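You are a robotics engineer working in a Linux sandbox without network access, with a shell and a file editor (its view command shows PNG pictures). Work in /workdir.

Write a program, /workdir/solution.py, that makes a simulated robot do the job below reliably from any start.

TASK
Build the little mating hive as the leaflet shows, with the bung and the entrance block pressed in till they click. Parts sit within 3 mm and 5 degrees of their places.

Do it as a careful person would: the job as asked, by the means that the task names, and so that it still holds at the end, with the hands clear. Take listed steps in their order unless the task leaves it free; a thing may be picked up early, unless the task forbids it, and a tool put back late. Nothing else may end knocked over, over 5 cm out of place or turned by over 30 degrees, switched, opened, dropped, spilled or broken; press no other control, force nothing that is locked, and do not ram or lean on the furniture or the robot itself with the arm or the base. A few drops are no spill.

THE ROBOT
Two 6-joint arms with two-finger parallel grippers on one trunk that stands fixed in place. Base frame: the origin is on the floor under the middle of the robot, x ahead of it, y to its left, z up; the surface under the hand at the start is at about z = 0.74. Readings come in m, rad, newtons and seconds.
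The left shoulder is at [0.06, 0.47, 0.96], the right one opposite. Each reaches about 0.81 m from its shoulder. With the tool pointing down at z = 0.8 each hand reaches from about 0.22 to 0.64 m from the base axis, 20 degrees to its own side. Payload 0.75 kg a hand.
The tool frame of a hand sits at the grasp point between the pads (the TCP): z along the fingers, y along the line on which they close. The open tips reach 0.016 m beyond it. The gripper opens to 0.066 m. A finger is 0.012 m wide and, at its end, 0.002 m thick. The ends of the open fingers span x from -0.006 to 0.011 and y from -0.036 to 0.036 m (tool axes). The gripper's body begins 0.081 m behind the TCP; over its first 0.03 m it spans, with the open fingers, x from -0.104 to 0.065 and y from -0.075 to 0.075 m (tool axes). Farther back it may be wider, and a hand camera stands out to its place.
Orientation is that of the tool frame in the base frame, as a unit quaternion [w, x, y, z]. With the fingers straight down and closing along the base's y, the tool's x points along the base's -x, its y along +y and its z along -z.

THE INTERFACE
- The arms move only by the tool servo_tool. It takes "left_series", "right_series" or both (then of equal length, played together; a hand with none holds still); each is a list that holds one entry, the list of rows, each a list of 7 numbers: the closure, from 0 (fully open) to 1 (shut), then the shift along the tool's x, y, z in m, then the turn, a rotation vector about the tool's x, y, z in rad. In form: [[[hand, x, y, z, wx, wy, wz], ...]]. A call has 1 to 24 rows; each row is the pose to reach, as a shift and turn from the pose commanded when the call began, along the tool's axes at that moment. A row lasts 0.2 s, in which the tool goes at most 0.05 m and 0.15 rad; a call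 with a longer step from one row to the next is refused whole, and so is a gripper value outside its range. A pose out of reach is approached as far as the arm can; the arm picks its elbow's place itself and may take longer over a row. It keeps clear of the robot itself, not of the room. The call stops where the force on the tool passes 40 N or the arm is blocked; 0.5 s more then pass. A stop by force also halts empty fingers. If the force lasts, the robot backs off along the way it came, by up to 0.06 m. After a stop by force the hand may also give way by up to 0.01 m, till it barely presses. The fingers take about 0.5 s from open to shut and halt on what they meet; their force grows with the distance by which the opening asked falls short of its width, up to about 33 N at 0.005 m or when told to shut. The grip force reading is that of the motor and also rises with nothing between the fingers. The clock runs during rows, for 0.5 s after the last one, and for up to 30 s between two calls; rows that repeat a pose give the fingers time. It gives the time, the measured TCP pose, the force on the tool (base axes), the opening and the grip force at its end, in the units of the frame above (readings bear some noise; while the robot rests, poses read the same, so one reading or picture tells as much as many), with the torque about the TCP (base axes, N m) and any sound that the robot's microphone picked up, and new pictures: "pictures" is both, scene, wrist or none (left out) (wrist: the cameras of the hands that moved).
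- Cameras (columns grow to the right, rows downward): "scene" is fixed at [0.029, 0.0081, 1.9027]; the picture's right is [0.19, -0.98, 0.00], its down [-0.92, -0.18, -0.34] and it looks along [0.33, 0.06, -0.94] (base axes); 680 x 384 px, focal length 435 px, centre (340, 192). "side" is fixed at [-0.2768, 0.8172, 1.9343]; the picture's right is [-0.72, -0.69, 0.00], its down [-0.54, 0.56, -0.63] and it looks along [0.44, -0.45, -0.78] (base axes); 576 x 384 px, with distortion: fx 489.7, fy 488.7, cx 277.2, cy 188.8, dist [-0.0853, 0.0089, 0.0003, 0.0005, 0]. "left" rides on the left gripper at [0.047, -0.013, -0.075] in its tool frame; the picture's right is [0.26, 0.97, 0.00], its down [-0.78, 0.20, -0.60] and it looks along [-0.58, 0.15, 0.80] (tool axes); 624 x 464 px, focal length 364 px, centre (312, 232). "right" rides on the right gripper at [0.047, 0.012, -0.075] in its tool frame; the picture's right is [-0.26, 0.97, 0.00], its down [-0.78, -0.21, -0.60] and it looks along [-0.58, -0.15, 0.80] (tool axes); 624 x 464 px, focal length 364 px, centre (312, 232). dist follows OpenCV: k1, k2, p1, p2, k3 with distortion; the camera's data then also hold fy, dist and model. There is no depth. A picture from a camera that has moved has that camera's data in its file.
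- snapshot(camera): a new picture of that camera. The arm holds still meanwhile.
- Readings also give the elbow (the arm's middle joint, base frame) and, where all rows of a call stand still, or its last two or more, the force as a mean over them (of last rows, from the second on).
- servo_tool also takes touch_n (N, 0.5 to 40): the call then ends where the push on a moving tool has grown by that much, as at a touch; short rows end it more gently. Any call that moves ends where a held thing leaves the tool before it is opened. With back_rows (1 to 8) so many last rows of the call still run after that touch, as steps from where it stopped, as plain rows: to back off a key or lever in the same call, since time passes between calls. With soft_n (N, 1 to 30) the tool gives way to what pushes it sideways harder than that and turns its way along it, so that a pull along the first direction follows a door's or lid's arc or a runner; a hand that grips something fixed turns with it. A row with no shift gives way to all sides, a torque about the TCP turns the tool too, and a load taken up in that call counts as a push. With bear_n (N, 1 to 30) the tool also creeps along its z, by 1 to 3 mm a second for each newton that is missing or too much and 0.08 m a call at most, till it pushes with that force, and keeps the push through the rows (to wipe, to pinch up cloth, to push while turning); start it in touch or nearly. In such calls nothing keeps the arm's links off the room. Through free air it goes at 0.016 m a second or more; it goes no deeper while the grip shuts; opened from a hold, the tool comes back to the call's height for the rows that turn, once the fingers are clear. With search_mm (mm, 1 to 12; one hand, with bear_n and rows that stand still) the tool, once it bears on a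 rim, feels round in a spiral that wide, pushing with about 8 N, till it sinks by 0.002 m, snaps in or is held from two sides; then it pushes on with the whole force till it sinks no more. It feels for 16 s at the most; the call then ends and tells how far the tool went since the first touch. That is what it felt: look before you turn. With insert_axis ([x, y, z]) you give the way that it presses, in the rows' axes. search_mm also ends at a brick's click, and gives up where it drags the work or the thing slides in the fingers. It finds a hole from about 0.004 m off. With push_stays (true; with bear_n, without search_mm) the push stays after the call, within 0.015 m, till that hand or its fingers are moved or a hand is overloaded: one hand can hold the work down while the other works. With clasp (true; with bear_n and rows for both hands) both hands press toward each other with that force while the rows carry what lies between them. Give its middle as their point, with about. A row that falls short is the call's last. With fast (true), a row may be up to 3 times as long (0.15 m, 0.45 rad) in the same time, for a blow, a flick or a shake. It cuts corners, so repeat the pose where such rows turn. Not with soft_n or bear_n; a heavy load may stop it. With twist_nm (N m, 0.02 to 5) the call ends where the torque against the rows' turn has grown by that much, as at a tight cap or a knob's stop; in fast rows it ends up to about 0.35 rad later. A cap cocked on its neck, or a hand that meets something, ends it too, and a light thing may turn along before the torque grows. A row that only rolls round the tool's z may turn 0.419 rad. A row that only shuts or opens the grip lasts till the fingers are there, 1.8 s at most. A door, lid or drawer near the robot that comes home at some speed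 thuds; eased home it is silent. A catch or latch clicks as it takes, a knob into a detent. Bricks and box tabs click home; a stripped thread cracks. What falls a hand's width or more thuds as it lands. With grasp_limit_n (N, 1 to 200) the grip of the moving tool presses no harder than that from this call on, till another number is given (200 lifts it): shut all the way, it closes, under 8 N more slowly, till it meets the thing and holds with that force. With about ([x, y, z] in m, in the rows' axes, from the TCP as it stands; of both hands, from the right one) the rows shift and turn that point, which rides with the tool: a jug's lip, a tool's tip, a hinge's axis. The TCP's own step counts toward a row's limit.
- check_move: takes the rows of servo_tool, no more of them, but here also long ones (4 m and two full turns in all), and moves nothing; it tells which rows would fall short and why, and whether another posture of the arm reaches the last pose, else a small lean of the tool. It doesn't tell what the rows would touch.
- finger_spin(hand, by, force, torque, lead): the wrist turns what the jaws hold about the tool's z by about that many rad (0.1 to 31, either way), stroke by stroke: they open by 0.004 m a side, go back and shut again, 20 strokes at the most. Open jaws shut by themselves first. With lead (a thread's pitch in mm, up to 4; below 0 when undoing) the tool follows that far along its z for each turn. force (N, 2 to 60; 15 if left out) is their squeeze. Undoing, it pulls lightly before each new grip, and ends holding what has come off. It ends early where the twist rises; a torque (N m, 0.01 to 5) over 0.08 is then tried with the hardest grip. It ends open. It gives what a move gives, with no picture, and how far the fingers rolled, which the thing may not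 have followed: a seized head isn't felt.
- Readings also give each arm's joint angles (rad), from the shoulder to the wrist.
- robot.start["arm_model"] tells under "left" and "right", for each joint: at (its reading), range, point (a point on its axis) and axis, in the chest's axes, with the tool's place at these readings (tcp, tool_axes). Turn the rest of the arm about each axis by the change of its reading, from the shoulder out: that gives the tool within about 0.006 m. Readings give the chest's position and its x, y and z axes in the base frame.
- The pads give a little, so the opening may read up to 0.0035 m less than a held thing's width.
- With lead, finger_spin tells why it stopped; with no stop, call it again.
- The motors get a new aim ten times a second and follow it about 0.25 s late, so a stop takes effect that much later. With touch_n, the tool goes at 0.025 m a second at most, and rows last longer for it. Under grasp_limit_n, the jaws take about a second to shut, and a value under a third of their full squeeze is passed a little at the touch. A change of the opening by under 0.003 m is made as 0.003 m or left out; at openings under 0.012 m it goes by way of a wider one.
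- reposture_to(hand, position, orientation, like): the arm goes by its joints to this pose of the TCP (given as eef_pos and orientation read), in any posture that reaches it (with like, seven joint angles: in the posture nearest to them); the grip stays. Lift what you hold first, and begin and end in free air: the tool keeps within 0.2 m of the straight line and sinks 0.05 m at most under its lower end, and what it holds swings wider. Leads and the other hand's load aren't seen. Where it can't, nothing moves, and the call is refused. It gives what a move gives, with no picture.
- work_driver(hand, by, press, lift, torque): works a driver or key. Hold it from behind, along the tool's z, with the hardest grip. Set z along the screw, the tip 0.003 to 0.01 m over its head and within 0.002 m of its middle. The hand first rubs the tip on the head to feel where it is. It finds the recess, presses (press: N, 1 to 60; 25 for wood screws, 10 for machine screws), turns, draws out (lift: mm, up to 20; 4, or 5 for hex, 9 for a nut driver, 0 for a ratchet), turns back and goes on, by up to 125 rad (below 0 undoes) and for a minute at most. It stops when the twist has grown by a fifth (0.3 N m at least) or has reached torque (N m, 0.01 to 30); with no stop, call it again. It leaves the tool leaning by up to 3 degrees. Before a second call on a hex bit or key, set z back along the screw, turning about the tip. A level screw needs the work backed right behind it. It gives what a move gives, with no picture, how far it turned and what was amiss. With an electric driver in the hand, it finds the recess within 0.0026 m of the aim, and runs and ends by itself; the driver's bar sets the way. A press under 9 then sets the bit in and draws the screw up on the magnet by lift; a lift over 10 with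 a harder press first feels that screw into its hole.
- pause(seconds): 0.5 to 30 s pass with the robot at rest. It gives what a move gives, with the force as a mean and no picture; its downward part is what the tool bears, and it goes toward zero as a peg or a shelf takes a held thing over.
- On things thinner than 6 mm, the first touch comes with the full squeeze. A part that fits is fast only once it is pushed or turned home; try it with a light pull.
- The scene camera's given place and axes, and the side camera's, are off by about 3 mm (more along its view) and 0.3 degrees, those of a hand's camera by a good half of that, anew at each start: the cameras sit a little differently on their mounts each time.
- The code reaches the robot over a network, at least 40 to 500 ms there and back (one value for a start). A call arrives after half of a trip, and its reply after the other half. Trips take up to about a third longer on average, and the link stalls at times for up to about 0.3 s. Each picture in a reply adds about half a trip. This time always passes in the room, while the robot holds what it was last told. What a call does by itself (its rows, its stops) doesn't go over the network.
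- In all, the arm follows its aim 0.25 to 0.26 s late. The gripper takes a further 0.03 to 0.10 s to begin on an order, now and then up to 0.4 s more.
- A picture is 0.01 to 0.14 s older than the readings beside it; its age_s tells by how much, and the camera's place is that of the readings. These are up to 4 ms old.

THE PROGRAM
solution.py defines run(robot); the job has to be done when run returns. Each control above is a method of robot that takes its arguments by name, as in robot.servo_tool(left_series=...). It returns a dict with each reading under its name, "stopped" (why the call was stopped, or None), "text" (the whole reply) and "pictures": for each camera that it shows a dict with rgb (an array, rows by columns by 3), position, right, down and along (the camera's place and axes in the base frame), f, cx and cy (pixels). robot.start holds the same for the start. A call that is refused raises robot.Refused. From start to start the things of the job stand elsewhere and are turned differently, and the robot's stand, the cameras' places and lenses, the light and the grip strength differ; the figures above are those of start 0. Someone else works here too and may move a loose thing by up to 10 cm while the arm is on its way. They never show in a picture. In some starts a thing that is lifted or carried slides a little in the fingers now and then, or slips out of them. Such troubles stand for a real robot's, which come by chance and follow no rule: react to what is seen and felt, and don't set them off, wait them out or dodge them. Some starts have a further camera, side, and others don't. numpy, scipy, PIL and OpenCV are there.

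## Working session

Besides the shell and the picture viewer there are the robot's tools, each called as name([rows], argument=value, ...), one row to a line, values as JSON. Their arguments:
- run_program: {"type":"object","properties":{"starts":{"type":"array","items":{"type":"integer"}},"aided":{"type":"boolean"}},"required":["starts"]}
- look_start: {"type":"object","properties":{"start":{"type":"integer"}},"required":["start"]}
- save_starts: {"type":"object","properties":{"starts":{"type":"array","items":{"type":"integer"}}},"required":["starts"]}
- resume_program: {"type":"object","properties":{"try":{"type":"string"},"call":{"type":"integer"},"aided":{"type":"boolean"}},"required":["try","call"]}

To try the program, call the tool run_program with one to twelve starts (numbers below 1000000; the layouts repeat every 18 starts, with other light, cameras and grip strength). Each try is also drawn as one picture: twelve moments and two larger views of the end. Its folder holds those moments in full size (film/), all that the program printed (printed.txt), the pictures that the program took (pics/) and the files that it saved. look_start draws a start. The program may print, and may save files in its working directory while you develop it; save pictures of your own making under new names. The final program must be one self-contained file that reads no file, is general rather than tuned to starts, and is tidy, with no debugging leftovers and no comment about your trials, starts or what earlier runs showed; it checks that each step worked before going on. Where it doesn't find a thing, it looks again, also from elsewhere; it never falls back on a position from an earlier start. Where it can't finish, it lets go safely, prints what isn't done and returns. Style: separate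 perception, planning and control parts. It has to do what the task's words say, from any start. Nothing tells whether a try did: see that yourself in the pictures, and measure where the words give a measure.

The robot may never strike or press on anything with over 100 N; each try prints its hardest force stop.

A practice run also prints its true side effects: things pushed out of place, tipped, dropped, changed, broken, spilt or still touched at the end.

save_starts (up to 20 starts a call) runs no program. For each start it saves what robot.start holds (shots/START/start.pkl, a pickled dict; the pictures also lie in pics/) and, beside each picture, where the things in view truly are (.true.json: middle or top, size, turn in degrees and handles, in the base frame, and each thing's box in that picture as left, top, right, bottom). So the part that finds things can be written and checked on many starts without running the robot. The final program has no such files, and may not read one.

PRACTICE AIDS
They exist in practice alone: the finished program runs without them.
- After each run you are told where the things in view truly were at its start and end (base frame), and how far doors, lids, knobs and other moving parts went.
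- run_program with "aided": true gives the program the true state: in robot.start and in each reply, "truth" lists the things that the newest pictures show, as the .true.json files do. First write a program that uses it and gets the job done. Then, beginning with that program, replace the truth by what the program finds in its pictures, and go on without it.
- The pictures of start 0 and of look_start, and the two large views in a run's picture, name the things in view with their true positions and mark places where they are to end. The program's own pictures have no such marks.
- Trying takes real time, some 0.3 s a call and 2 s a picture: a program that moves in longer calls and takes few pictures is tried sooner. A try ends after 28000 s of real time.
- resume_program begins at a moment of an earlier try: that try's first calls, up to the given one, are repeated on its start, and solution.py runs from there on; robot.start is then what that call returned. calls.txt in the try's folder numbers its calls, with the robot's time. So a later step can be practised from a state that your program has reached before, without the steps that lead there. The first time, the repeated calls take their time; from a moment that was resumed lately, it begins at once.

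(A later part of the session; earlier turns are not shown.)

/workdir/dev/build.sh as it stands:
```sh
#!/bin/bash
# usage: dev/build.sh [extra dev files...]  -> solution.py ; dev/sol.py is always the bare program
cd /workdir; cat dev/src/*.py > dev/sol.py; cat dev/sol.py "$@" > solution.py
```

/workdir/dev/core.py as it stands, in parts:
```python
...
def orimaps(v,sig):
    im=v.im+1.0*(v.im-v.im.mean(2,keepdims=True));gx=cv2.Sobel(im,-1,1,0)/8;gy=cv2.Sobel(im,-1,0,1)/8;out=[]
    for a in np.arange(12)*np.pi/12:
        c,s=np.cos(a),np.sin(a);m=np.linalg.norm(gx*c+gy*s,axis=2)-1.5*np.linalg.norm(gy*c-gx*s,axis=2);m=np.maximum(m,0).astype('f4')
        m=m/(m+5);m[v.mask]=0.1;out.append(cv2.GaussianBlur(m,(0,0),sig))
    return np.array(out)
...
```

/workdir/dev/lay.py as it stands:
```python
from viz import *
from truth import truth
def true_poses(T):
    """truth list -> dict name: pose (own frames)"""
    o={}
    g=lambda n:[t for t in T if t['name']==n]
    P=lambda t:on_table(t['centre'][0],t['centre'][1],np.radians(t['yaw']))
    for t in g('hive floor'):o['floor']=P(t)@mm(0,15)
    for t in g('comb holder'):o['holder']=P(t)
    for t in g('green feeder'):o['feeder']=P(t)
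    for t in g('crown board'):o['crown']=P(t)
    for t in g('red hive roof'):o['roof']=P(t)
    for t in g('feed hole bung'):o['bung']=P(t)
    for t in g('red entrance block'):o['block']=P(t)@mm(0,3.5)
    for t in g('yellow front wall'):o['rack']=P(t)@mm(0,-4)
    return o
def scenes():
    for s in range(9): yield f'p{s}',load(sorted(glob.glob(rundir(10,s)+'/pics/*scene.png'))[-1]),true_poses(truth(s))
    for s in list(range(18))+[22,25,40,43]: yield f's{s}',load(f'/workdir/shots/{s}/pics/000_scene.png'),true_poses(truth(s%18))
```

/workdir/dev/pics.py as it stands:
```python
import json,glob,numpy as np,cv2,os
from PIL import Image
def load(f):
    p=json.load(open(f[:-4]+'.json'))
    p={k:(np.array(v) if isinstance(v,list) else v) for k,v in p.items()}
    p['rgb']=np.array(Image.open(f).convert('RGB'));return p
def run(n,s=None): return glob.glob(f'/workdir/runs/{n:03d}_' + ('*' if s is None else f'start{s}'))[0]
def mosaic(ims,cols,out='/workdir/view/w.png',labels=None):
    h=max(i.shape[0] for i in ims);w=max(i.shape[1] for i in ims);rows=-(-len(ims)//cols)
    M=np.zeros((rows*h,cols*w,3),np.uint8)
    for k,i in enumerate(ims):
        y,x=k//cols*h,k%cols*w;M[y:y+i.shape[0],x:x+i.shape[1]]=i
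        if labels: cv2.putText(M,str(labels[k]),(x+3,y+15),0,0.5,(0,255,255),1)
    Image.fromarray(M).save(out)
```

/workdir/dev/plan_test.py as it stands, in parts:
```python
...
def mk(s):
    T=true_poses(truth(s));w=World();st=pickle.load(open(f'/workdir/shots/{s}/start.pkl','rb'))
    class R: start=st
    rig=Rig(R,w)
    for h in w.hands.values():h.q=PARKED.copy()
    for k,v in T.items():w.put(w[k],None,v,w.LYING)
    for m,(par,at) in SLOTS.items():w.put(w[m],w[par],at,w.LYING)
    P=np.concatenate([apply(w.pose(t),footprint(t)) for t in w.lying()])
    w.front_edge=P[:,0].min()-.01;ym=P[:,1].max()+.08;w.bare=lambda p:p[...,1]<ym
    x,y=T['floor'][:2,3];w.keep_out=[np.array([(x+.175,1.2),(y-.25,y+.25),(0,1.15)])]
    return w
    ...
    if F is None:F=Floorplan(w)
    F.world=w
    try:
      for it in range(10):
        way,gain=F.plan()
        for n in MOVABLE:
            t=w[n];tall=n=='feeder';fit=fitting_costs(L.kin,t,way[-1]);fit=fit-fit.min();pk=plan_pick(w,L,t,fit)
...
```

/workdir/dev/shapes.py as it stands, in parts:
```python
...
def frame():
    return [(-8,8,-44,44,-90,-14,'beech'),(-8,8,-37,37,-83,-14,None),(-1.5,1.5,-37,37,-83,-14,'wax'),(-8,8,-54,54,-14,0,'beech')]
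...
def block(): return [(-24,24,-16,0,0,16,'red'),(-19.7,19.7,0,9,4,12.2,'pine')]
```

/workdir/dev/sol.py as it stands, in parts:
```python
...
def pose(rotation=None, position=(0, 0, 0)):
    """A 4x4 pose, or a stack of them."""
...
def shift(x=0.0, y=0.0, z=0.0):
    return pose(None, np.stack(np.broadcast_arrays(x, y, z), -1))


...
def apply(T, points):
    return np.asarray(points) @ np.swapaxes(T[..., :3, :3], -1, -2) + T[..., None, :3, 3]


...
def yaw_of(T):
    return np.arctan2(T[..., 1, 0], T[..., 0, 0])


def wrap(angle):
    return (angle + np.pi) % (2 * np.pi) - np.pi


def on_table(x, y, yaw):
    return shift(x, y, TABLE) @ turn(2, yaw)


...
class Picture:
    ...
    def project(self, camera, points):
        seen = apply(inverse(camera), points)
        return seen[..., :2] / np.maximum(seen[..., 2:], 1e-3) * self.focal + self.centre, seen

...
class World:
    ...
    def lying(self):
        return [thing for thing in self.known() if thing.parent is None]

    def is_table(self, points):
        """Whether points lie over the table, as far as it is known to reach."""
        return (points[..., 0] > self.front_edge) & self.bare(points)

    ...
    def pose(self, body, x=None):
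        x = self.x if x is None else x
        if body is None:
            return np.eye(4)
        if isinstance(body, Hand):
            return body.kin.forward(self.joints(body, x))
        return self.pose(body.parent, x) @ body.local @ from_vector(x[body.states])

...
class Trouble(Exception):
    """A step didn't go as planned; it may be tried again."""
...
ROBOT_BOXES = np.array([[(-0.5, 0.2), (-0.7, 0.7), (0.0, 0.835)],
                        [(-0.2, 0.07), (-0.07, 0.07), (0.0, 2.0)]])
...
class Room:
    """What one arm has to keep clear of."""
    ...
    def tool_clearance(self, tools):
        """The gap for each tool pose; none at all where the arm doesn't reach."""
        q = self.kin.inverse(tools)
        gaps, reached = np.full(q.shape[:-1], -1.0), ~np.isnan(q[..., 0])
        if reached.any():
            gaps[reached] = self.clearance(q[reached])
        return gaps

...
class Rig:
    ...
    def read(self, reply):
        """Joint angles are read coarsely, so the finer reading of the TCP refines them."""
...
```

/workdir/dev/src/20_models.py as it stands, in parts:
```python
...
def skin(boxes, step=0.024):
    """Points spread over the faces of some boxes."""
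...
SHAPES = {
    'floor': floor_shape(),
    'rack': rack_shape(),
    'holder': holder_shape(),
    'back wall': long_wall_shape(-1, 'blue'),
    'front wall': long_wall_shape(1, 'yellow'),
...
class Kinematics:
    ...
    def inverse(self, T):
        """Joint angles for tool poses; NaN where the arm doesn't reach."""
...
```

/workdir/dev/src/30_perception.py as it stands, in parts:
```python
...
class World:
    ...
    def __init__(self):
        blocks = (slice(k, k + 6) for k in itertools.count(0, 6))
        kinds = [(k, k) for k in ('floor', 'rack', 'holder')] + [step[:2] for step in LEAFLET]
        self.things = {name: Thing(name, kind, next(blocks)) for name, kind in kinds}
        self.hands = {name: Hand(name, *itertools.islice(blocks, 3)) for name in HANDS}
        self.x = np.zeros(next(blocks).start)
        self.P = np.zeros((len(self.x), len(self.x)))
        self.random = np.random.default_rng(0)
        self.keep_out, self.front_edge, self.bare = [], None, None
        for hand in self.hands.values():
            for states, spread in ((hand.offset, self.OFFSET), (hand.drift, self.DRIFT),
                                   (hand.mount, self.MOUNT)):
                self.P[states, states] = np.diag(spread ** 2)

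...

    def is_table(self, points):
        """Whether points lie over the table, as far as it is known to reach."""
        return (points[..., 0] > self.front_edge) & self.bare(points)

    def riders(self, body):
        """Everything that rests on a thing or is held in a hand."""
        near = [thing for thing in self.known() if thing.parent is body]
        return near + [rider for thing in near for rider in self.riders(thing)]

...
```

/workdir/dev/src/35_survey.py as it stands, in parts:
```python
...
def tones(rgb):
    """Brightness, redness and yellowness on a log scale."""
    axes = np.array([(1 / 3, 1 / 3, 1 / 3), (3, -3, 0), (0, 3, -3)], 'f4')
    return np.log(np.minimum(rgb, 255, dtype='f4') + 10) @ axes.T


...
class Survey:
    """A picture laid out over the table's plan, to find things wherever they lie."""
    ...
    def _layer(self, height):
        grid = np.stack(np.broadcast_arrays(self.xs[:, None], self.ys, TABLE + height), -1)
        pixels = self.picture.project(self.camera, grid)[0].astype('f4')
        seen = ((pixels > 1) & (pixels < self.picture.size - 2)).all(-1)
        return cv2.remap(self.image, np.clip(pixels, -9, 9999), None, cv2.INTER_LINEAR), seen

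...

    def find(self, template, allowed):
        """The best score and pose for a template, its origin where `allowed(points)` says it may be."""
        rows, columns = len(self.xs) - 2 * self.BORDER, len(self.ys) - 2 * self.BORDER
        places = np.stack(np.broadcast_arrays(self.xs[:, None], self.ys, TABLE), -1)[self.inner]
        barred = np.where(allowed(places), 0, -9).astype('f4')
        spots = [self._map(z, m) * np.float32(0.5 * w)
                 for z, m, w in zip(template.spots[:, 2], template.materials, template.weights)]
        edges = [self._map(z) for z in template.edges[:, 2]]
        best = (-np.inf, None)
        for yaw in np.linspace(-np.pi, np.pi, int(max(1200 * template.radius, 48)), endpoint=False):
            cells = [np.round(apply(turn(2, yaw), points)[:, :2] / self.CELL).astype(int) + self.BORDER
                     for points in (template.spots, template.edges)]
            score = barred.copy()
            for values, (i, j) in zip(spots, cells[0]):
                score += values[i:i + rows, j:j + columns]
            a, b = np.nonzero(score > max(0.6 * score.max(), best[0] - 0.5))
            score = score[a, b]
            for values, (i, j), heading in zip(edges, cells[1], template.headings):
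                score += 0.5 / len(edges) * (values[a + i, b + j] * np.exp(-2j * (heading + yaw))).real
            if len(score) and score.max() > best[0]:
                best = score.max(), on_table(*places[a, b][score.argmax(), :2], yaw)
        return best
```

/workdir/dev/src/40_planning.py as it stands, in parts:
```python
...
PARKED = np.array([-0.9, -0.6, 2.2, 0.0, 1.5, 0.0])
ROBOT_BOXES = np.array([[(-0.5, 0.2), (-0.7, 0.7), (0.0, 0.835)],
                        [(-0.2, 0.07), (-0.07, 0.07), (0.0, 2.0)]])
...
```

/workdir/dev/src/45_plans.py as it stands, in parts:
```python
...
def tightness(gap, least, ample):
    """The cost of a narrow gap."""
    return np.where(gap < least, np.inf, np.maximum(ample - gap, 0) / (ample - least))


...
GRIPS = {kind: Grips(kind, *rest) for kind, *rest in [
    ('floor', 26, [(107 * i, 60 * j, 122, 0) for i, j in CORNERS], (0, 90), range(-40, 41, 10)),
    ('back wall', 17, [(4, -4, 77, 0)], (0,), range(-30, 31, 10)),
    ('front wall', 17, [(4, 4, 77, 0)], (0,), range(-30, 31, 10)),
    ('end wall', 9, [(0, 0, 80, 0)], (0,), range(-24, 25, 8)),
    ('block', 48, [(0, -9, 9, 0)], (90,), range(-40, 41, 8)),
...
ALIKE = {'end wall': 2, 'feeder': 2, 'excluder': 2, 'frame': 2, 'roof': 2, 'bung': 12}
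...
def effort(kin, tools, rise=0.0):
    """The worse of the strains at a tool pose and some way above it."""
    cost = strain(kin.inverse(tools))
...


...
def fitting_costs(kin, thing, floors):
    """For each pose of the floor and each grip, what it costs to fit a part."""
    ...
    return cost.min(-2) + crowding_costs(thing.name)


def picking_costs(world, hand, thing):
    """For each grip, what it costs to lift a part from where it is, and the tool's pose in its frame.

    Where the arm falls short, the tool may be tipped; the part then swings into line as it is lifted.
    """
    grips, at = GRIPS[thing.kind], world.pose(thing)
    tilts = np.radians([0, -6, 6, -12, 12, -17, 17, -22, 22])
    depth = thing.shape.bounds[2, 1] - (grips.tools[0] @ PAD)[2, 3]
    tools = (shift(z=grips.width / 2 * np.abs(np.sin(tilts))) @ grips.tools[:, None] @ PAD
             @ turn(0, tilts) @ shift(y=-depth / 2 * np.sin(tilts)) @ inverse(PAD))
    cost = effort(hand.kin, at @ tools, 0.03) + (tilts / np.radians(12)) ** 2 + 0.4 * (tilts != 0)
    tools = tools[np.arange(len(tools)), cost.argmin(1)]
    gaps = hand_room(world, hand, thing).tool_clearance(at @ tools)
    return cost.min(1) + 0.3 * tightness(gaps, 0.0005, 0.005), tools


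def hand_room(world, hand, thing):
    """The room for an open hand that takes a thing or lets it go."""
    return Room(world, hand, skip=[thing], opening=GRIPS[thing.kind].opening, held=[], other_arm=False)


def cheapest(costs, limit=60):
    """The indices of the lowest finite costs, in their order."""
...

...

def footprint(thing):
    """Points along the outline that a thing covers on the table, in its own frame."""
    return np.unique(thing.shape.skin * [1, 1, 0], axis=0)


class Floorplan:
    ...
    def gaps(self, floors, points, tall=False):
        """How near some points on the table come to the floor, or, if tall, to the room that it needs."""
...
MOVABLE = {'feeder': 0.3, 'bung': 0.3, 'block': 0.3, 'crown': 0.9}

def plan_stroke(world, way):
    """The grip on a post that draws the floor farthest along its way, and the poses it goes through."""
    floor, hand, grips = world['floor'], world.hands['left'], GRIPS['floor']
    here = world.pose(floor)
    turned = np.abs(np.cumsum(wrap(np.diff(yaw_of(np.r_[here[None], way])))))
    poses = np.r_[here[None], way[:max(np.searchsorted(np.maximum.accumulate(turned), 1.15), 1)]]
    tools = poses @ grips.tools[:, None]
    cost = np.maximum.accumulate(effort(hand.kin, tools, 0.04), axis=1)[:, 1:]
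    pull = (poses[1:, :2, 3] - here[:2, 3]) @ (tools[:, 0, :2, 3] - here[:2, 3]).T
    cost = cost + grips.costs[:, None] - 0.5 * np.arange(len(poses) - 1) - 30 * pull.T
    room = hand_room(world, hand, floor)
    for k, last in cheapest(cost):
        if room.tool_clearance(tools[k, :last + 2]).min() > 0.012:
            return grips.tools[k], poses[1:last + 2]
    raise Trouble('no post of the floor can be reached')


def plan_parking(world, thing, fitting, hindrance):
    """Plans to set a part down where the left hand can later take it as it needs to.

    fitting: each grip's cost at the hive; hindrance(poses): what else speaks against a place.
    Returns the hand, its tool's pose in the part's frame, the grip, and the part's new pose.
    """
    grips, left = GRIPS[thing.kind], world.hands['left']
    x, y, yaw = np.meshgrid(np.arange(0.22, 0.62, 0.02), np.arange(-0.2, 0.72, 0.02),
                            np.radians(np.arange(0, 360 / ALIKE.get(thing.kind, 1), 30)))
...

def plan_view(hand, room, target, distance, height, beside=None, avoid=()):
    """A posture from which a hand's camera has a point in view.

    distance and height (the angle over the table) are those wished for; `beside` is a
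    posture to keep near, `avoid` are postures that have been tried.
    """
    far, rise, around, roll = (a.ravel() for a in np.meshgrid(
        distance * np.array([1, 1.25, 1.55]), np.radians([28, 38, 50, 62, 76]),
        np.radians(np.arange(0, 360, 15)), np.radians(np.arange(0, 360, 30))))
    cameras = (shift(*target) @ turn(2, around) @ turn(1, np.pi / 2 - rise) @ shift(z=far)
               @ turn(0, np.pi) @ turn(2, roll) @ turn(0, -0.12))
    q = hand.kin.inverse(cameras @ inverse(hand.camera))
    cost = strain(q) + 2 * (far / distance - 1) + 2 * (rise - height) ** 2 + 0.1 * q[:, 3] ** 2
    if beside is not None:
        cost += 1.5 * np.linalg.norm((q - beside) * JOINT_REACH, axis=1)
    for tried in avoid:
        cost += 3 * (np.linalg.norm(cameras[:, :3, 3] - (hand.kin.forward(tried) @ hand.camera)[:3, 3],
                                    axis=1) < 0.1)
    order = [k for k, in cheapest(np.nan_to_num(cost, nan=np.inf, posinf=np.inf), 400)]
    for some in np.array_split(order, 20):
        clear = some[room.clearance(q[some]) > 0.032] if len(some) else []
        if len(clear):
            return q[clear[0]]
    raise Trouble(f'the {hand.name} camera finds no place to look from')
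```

```bash
cd /workdir/dev && python - <<'E'
p='src/45_plans.py';s=open(p).read()
a=s.index("def footprint");b=s.index("def plan_stroke")
s=s[:a]+'''def footprint(boxes, step=0.024):
    """Points spread over the ground that some boxes cover."""
    flat = np.array(boxes)
    flat[:, 2] = 0
    return np.unique(skin(flat, step), axis=0)


class GapMap:
    """The distance over the table to the nearest of some boxes, given as (pose, boxes)."""

    CELL, ORIGIN, SIZE = 0.004, np.array([0.0, -0.6]), (250, 370)

    def __init__(self, obstacles):
        free = np.ones(self.SIZE, 'u1')
        for at, boxes in obstacles:
            for xs, ys, _ in boxes:
                corners = apply(at, np.c_[xs[[0, 0, 1, 1]], ys[[0, 1, 1, 0]], np.zeros(4)])
                cv2.fillConvexPoly(free, self.cells(corners)[:, ::-1].copy(), 0)
        self.gaps = self.CELL * (cv2.distanceTransform(free, cv2.DIST_L2, 5)
                                 - cv2.distanceTransform(1 - free, cv2.DIST_L2, 5))

    def cells(self, points):
        return np.round((points[..., :2] - self.ORIGIN) / self.CELL).astype('i4')

    def gap(self, poses, points):
        """The least distance of some points, for each pose of their frame."""
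        cells = np.clip(self.cells(apply(poses, points)), 0, np.subtract(self.SIZE, 1))
        return self.gaps[cells[..., 0], cells[..., 1]].min(-1)


class Floorplan:
    """The floor's cheapest way over the table to a station where the left arm can fit every part."""

    XS, YS = np.arange(0.32, 0.68, 0.02), np.arange(-0.06, 0.38, 0.02)
    YAWS = np.radians(np.arange(-180, 180, 15))
    BASE = SHAPES['floor'].bulk[:2]
    PORCH = np.array([[(-0.07, 0.07), (-0.205, 0), (0, 0)]])

    def __init__(self, world):
        self.world = world
        self.movable = {'crown': 0.9, 'feeder': 0.3, 'block': 0.3, 'bung': 0.3}
        self.poses = on_table(*np.meshgrid(self.XS, self.YS, self.YAWS, indexing='ij'))
        away = np.linalg.norm(self.poses[..., :2, 3] - world.hands['left'].kin.shoulder[:2], axis=-1)
        near = (away > 0.39) & (away < 0.55)
        self.work = np.full(near.shape, np.inf)
        self.work[near] = np.concatenate([self.work_cost(some) for some in np.array_split(self.poses[near], 8)])

    def work_cost(self, floors):
        world = self.world
        names = ('back wall', 'left wall', 'right wall', 'front wall', 'block', 'feeder')
        cost = sum(fitting_costs(world.hands['left'].kin, world[name], floors).min(-1) for name in names)
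        from_right = np.linalg.norm(floors[..., :2, 3] - world.hands['right'].kin.shoulder[:2], axis=-1)
        return cost + 8 * np.maximum(from_right - 0.74, 0)

    def crowding(self, floors):
        """What passing through a pose costs, and what staying there does."""
        world = self.world
        base, porch = footprint(self.BASE, 0.03), footprint(self.PORCH, 0.036)
        fixed = [(world.pose(thing), thing.shape.bulk) for thing in world.lying()
                 if thing.name not in ('floor', *self.movable)]
        fixed = GapMap(fixed + [(np.eye(4), np.array([ROBOT_BOXES[0]] + world.keep_out))])
        gap = fixed.gap(floors, base)
        outside = np.maximum(world.front_edge - apply(floors, base)[..., 0].min(-1), 0)
        passing = 0.15 * (np.maximum(0.027 - gap, 0) / 0.015) ** 3 + (outside / 0.04) ** 2
        gap = np.minimum(gap, fixed.gap(floors, porch) + 0.005)
        staying = 0.3 * (np.maximum(0.032 - gap, 0) / 0.015) ** 3 + (outside / 0.025) ** 2
        for name, cost in self.movable.items():
            in_way = GapMap([(world.pose(world[name]), world[name].shape.bulk)]).gap(floors, base) < 0.018
            passing, staying = passing + cost / 6 * in_way, staying + cost * in_way
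        return passing, staying

    def plan(self):
        """The poses from here to the station, and how much going there gains over staying."""
        here = self.world.pose(self.world['floor'])
        passing, staying = self.crowding(self.poses)
        value = self.work + staying
        moves = [m for m in itertools.product((-1, 0, 1), repeat=3) if any(m)]
        choice = np.full(value.shape, -1)
        for _ in range(30):
            ahead = np.pad(np.pad(value + passing, [(1, 1), (1, 1), (0, 0)], constant_values=np.inf),
                           [(0, 0), (0, 0), (1, 1)], 'wrap')
            for number, move in enumerate(moves):
                cost = np.roll(ahead, np.negative(move), (0, 1, 2))[1:-1, 1:-1, 1:-1]
                cost = cost + 0.03 * np.linalg.norm(np.multiply(move, [1, 1, 2]))
                choice[cost < value] = number
                value = np.minimum(value, cost)
        cell = np.array([np.abs(self.XS - here[0, 3]).argmin(), np.abs(self.YS - here[1, 3]).argmin(),
                         np.abs(wrap(self.YAWS - yaw_of(here))).argmin()])
        way = []
        while choice[tuple(cell)] >= 0:
            cell = (cell + moves[choice[tuple(cell)]]) % value.shape
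            way.append(self.poses[tuple(cell)])
        way = np.array(way or [self.poses[tuple(cell)]])
        return way, float(self.work_cost(here) + self.crowding(here)[1] - value[tuple(cell)])

    @classmethod
    def swept(cls, way, thing):
        """The ground that a thing has to leave to the floor, and to the hand that fits the block."""
        tall = thing.shape.bounds[2, 1] > 0.05
        return GapMap([(at, cls.BASE) for at in way] + [(way[-1], cls.PORCH)] * int(tall))


'''+s[b:]
a=s.index("def plan_parking");b=s.index("def plan_view")
s=s[:a]+'''def plan_parking(world, thing, way):
    """Plans to set a part down off the floor's way, where the left hand can take it as it needs to.

    If the left hand can't reach the part now, the right sets it where it can.
    Returns the hand, the grip's number, the tool's pose in the part's frame, and the part's new pose.
    """
    grips, left = GRIPS[thing.kind], world.hands['left']
    hand, (picking, tools) = left, picking_costs(world, left, thing)
    if picking.min() > 3:
        other = picking_costs(world, world.other(left), thing)
        if other[0].min() < picking.min():
            hand, (picking, tools) = world.other(left), other
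    x, y, yaw = np.meshgrid(np.arange(0.22, 0.62, 0.02), np.arange(-0.2, 0.72, 0.02),
                            np.radians(np.arange(0, 360 / ALIKE.get(thing.kind, 1), 30)))
    poses, points = on_table(x, y, yaw).reshape(-1, 4, 4), footprint(thing.shape.bulk, 0.04)
    gap = GapMap([(world.pose(other), other.shape.bulk)
                  for other in world.lying() if other is not thing]).gap(poses, points)
    cost = 0.4 * tightness(gap, 0.018, 0.05) + np.linalg.norm(poses[:, :2, 3] - world.pose(thing)[:2, 3], axis=1)
    unfit = np.inf if hand is left else 4
    cost += np.minimum(0.5 * tightness(Floorplan.swept(way, thing).gap(poses, points), 0.025, 0.05), unfit)
    keep = np.isfinite(cost) & world.is_table(apply(poses, points)).all(1)
    poses, cost = poses[keep], cost[keep]
    fitting = fitting_costs(left.kin, thing, way[-1])
    later = effort(left.kin, poses[:, None] @ grips.tools, 0.03)
    downs = effort(hand.kin, poses[:, None] @ grips.tools, 0.03) + grips.costs + picking
    spare = unfit + 3 * later.min(1)
    later += fitting - fitting.min()
    now, then = hand_room(world, hand, thing), hand_room(world, left, thing, way[-1])
    order = np.argsort(cost + downs.min(1) + np.minimum(later.min(1), spare))
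    for some in np.array_split(order, len(order) // 150 + 1):
        down, up = downs[some].argmin(1), later[some].argmin(1)
        raised = shift(z=0.015) @ poses[some]
        total = later[some, up] + tightness(then.tool_clearance(raised @ grips.tools[up]), 0.01, 0.016)
        total = np.minimum(np.where(total < 2, total, np.inf), spare[some]) + cost[some] + downs[some, down]
        total += tightness(now.tool_clearance(raised @ grips.tools[down]), 0.01, 0.016)
        for k, in cheapest(total, 1):
            return hand, down[k], tools[down[k]], poses[some[k]]
    raise Trouble(f'no free place for the {thing.name}')


def needs_parking(world, thing, way):
    """Whether a part lies in the floor's way, or where the left hand couldn't take it as it needs to."""
    left = world.hands['left']
    if Floorplan.swept(way, thing).gap(world.pose(thing), footprint(thing.shape.bulk)) < 0.014:
        return True
    fitting = fitting_costs(left.kin, thing, way[-1])
    return not (picking_costs(world, left, thing, way[-1])[0] + fitting).min() < fitting.min() + 3


'''+s[b:]
s=s.replace('''def hand_room(world, hand, thing):
    """The room for an open hand that takes a thing or lets it go."""
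    return Room(world, hand, skip=[thing], opening=GRIPS[thing.kind].opening, held=[], other_arm=False)
''','''def hand_room(world, hand, thing, station=None):
    """The room for an open hand that takes a thing or lets it go, with the hive at its station if given."""
    skip = [thing] + [world['floor']] * (station is not None)
    room = Room(world, hand, skip, GRIPS[thing.kind].opening, held=[], other_arm=False)
    if station is not None:
        room.obstacles.append((inverse(station), SHAPES['floor'].bounds[None]))
    return room
''').replace("def picking_costs(world, hand, thing):","def picking_costs(world, hand, thing, station=None):").replace("gaps = hand_room(world, hand, thing).tool","gaps = hand_room(world, hand, thing, station).tool")
open(p,'w').write(s)
p='plan_test.py';s=open(p).read()
a=s.index("        for n in MOVABLE");b=s.index("        else:\n            if gain")
s=s[:a]+'''        for n in list(F.movable):
            t=w[n]
            if needs_parking(w,t,way):
                try: h,g,tool,at=plan_parking(w,t,way);t.local=at;log.append(h.name[0]+':'+n)
                except Trouble: del F.movable[n];log.append('fix:'+n)
                break
'''+s[b:]
s=s.replace("footprint(t))","footprint(t.shape.bulk))").replace("F.world=w","F.world=w;F.movable={'crown': 0.9, 'feeder': 0.3, 'block': 0.3, 'bung': 0.3}").replace("range(10)","range(12)")
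open(p,'w').write(s)
E
./build.sh; (python plan_test.py 9 10 11 12 13 14 15 16 17 > /tmp/b.txt 2>&1; cp ../view/w.png ../view/w2.png) & python plan_test.py 0 1 2 3 4 5 6 7 8; wait; cat /tmp/b.txt
```

```text
0 l:block l:bung drag7 st 0.42 0.20 -165 w0.9 c0.0 | ro 1.2 R40/30 L20/0 8s
1 l:feeder fix:block l:bung drag5 st 0.40 0.18 -165 w0.7 c0.0 | bl inf ro 0.9 R40/30 L20/0 3s
2 l:feeder l:block l:bung l:block drag7 drag2 st 0.40 0.20 -180 w0.9 c0.0 | ro 0.9 R40/30 L20/0 4s
3 l:feeder l:block l:bung drag6 drag1 st 0.42 0.18 -165 w0.9 c0.0 | ba 2.3 t-12 ro 2.1 R40/30 L20/0 3s
4 l:feeder l:block drag9 st 0.44 0.22 -90 w1.2 c0.0 | ba 5.4 t22 fr 1.9 t12 ro 0.9 R40/30 L20/0 2s
5 l:crown l:block drag10 st 0.42 0.20 -90 w0.9 c0.1 | ba 5.0 t22 fr 1.9 t12 ro 1.2 R30/30 L40/0 2s
6 l:block l:bung drag8 drag3 st 0.36 0.20 90 w1.0 c0.0 | ro 0.9 R40/30 L20/0 3s
7 l:block l:bung drag7 st 0.40 0.16 -165 w0.8 c0.1 | ba 5.7 t-22 fr 2.1 t12 ro 0.9 R40/30 L20/0 2s
8 l:block l:bung drag4 drag4 drag3 st 0.40 0.16 -180 w1.2 c0.0 | ba 3.6 t17 fr 1.3 t-6 ro 0.9 R40/30 L20/0 3s
9 l:feeder l:block l:bung drag10 st 0.38 0.10 -180 w1.9 c1.2 | ba 2.3 t-12 fr 2.5 R44/43 L11/0 ro 0.9 R40/30 L20/0 9s
10 l:feeder l:block l:bung drag7 drag2 st 0.36 0.10 -180 w1.3 c0.1 | ro 0.9 R40/30 L20/0 4s
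11 l:feeder l:block l:bung drag4 drag4 st 0.38 0.16 -165 w0.7 c0.0 | ro 0.9 R40/30 L20/0 4s
12 l:block l:bung l:feeder drag5 drag2 st 0.36 0.20 0 w0.8 c0.0 | ro 0.9 R40/30 L20/0 3s
13 fix:crown r:feeder l:feeder l:block r:bung l:bung drag6 drag2 st 0.42 0.08 -105 w7.7 c8.1 | ba inf t-17 ri 4.7 fr 1.3 t6 fr 2.0 R44/43 L11/0 ro 2.2 R40/30 L20/0 4s
14 l:feeder l:block l:bung drag7 st 0.36 0.22 0 w0.7 c0.0 | ro 0.9 R40/30 L20/0 3s
15 l:block l:bung drag4 drag4 drag2 st 0.36 0.08 -165 w1.9 c0.4 | bl 1.4 fe 3.0 t-12 fr 3.8 R35/43 L22/0 ro 1.9 R40/30 L20/0 3s
16 r:feeder l:crown l:block drag11 st 0.36 0.18 -180 w0.6 c0.0 | ba 1.6 t-6 fr 3.1 R45/43 L11/0 ro 1.7 R20/45 L40/0 3s
17 l:block l:bung drag4 drag3 st 0.36 0.14 -180 w0.8 c0.0 | fe 1.8 t-6 ro 0.9 R40/30 L20/0 3s
```

```bash
cd /workdir/dev && cat > /tmp/f.py <<'E'
import sys;sys.path.insert(0,'/workdir/dev')
from plan_test import *
np.set_printoptions(precision=2)
w=mk(1);t=w['block'];L=w.hands['left'];print(w.pose(t)[:3,3],np.degrees(yaw_of(w.pose(t))))
c,T=picking_costs(w,L,t);T=w.pose(t)@T
print(c,hand_room(w,L,t).tool_clearance(T)*1e3)
E
python /tmp/f.py; python plan_test.py 1 13 9 15 5 16 >/dev/null
```

```text
[0.22 0.24 0.74] -69.0
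[inf inf inf inf inf inf inf inf inf inf inf inf inf inf inf inf inf inf inf inf inf inf] [-71.09 -76.91 -57.69 -55.78 -46.03 -50.3  -42.14 -46.63 -37.55 -42.17 -32.34 -37.01 -26.63 -31.25 -20.52 -25.01 -14.14 -18.4   -7.59 -11.55  -5.73  -6.44]
```

View /workdir/view/w.png

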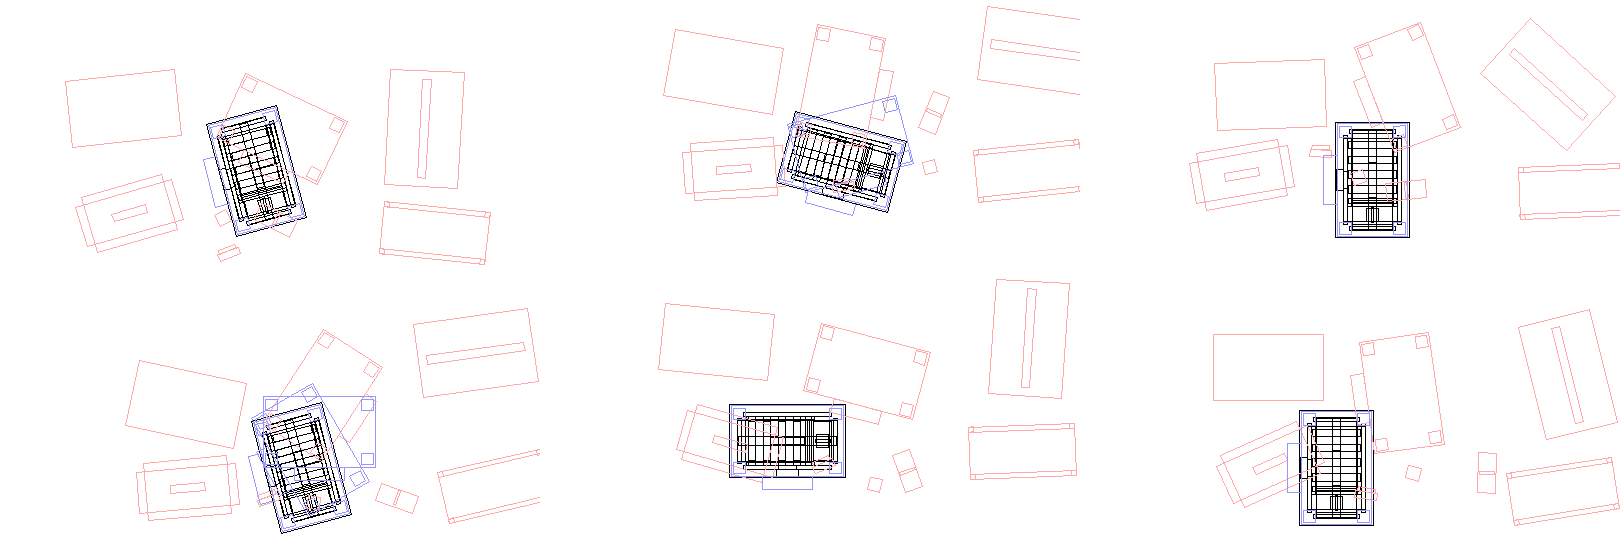

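```bash
cd /workdir/dev && cat > /tmp/g.py <<'E'
import sys;sys.path.insert(0,'/workdir/dev')
from viz import *
ims=[]
for f in ['shots/1/pics/000_left.png','shots/13/pics/000_right.png','shots/14/pics/000_left.png','shots/13/pics/000_scene.png']:
    p=Picture(load('/workdir/'+f));im=np.clip(p.rgb*1.5,0,255).astype('u1')
    for x,z,c in((.19,.83,(0,255,255)),(.19,.81,(255,255,0))):
        for u in p.project(p.given,np.array([(x,y,z) for y in np.arange(-.6,.61,.04)]))[0]: cv2.circle(im,tuple(map(int,np.clip(u,-99,999))),1,c,-1)
    ims.append(im)
mosaic(ims,2)
E
python /tmp/g.py
```

```text
(no output)
```

View /workdir/view/w.png

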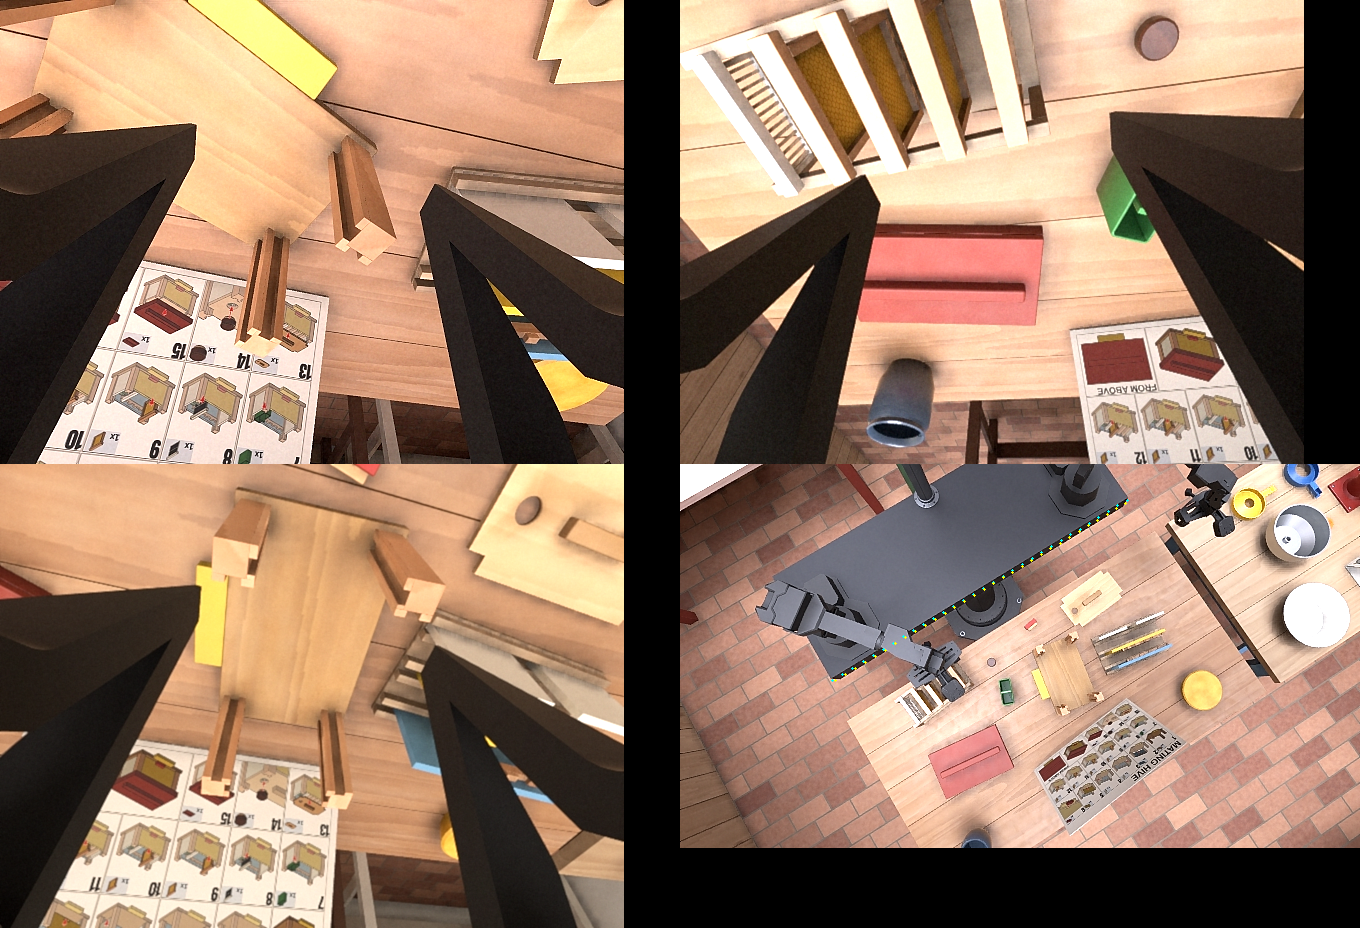

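```bash
cd /workdir/dev && python - <<'E'
p='src/40_planning.py';s=open(p).read()
s=s.replace("[(-0.5, 0.2), (-0.7, 0.7), (0.0, 0.835)]","[(-0.5, 0.194), (-0.7, 0.7), (0.795, 0.835)]");open(p,'w').write(s)
p='src/30_perception.py';s=open(p).read()
a=s.index("    def is_table");b=s.index("    def riders");s=s[:a]+s[b:]
s=s.replace("self.keep_out, self.front_edge, self.bare = [], None, None","self.keep_out, self.front_edge, self.left_edge = [], None, None");open(p,'w').write(s)
p='src/45_plans.py';s=open(p).read()
s=s.replace("    keep = np.isfinite(cost) & world.is_table(apply(poses, points)).all(1)\n","""    xs, ys, _ = apply(poses, points).T
    keep = np.isfinite(cost) & (xs.min(0) > world.front_edge + 0.015) & (ys.max(0) < world.left_edge - 0.02)
""").replace("outside = np.maximum(world.front_edge - apply","outside = np.maximum(world.front_edge + 0.005 - apply");open(p,'w').write(s)
p='src/35_survey.py';s=open(p).read()
s=s.replace('''    def find(self''','''    def table_edges(self, near, left):
        """The table's front x and left y, looking outward from those that it is known to reach."""
        colours, seen = self._layer(0.0)
        unlike = np.linalg.norm(tones(colours) - tones(self.table), axis=2) + ~seen
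        i, j = np.searchsorted(self.xs, near), np.searchsorted(self.ys, left)
        edges = []
        for lines in (unlike[i::-1, self.BORDER + 20:j], unlike[i:i + 70, j:].T):
            off = np.percentile(lines, 35, axis=1) > 0.24
            edges.append(self.CELL * max(np.argmax(np.r_[off[:-2] & off[1:-1] & off[2:], True]) - 2, 0))
        return near - edges[0], left + edges[1]

    def find(self''');open(p,'w').write(s)
p='plan_test.py';s=open(p).read()
s=s.replace("    w.front_edge=P[:,0].min()-.01;ym=P[:,1].max()+.08;w.bare=lambda p:p[...,1]<ym\n","    p=Picture(load(sorted(glob.glob(rundir(10,s)+'/pics/*scene.png'))[-1]) if s<9 else st['pictures']['scene']);w.front_edge,w.left_edge=Survey(p,p.given).table_edges(P[:,0].min(),P[:,1].max());print('[%.2f %.2f > %.2f %.2f]'%(P[:,0].min(),P[:,1].max(),w.front_edge,w.left_edge),end=' ')\n");open(p,'w').write(s)
E
./build.sh; (python plan_test.py 9 10 11 12 13 14 15 16 17 > /tmp/b.txt 2>&1; cp ../view/w.png ../view/w2.png) & python plan_test.py 0 1 2 3 4 5 6 7 8; wait; cat /tmp/b.txt
```

```text
[0.28 0.63 > 0.26 0.81] 0 l:block l:bung drag8 st 0.40 0.20 -165 w0.8 c0.0 | ro 1.2 R40/30 L20/0 12s
[0.19 0.60 > 0.19 0.82] 1 l:feeder l:block l:bung drag6 st 0.38 0.20 -165 w0.6 c0.0 | ro 0.9 R40/30 L20/0 6s
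[0.29 0.60 > 0.26 0.79] 2 l:feeder l:block l:block l:bung drag7 drag2 st 0.40 0.20 -180 w0.9 c0.0 | ro 0.9 R40/30 L20/0 5s
[0.28 0.62 > 0.26 0.80] 3 l:feeder l:block l:bung drag7 drag1 st 0.40 0.18 -165 w0.7 c0.1 | ba 2.3 t-12 ro 2.1 R40/30 L20/0 5s
[0.34 0.63 > 0.32 0.81] 4 l:feeder l:block drag10 st 0.42 0.20 -90 w0.9 c0.1 | ba 5.3 t22 fr 1.9 t12 ro 0.9 R40/30 L20/0 3s
[0.30 0.49 > 0.27 0.59] 5 l:crown l:block drag8 st 0.42 0.16 -165 w1.0 c0.0 | ba 5.5 t-22 fr 1.9 t12 ro 1.2 R30/30 L40/0 3s
[0.28 0.58 > 0.27 0.76] 6 l:block l:bung drag8 drag3 st 0.36 0.20 90 w1.0 c0.0 | ro 0.9 R40/30 L20/0 4s
[0.28 0.54 > 0.26 0.72] 7 l:block l:bung drag7 st 0.40 0.16 -165 w0.8 c0.0 | ba 5.7 t-22 fr 2.1 t12 ro 0.9 R40/30 L20/0 5s
[0.29 0.59 > 0.26 0.76] 8 l:block l:bung drag4 drag4 drag3 st 0.38 0.16 -180 w0.8 c0.2 | ba 3.6 t17 fr 1.3 t-6 ro 0.9 R40/30 L20/0 6s
[0.29 0.51 > 0.26 0.61] 9 l:feeder l:block l:bung drag10 st 0.38 0.10 -180 w1.9 c0.3 | ba 2.3 t-12 fr 2.5 R44/43 L11/0 ro 0.9 R40/30 L20/0 14s
[0.23 0.47 > 0.21 0.66] 10 l:feeder l:block l:bung drag8 drag2 st 0.34 0.10 -180 w0.9 c0.1 | ro 0.9 R40/30 L20/0 5s
[0.23 0.58 > 0.21 0.76] 11 l:feeder l:block l:bung drag4 drag3 st 0.34 0.16 -180 w0.6 c0.1 | ro 0.9 R40/30 L20/0 6s
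[0.19 0.59 > 0.19 0.66] 12 l:block l:bung drag4 st 0.42 0.18 -90 w1.0 c0.0 | ro 0.9 R40/30 L20/0 4s
[0.33 0.47 > 0.32 0.67] 13 l:crown r:feeder l:block r:bung l:bung drag8 drag1 st 0.42 0.20 -90 w0.9 c0.2 | ba 3.6 t-17 fr 1.3 t6 ro 2.2 R40/30 L20/0 6s
[0.24 0.60 > 0.21 0.81] 14 l:feeder l:feeder l:block l:bung drag7 st 0.36 0.22 0 w0.7 c0.0 | ro 0.9 R40/30 L20/0 5s
[0.24 0.47 > 0.21 0.67] 15 l:block l:bung drag4 drag4 drag2 st 0.36 0.08 -165 w1.9 c0.3 | bl 1.4 fe 3.0 t-12 fr 3.8 R35/43 L22/0 ro 1.9 R40/30 L20/0 4s
[0.23 0.45 > 0.22 0.66] 16 r:feeder l:crown l:block drag11 st 0.36 0.18 -180 w0.6 c0.0 | ba 1.6 t-6 fr 3.1 R45/43 L11/0 ro 1.7 R20/45 L40/0 4s
[0.23 0.56 > 0.21 0.71] 17 l:block l:bung drag4 drag3 st 0.34 0.16 -180 w0.6 c0.0 | fe 1.8 t-6 ro 0.9 R40/30 L20/0 4s
```

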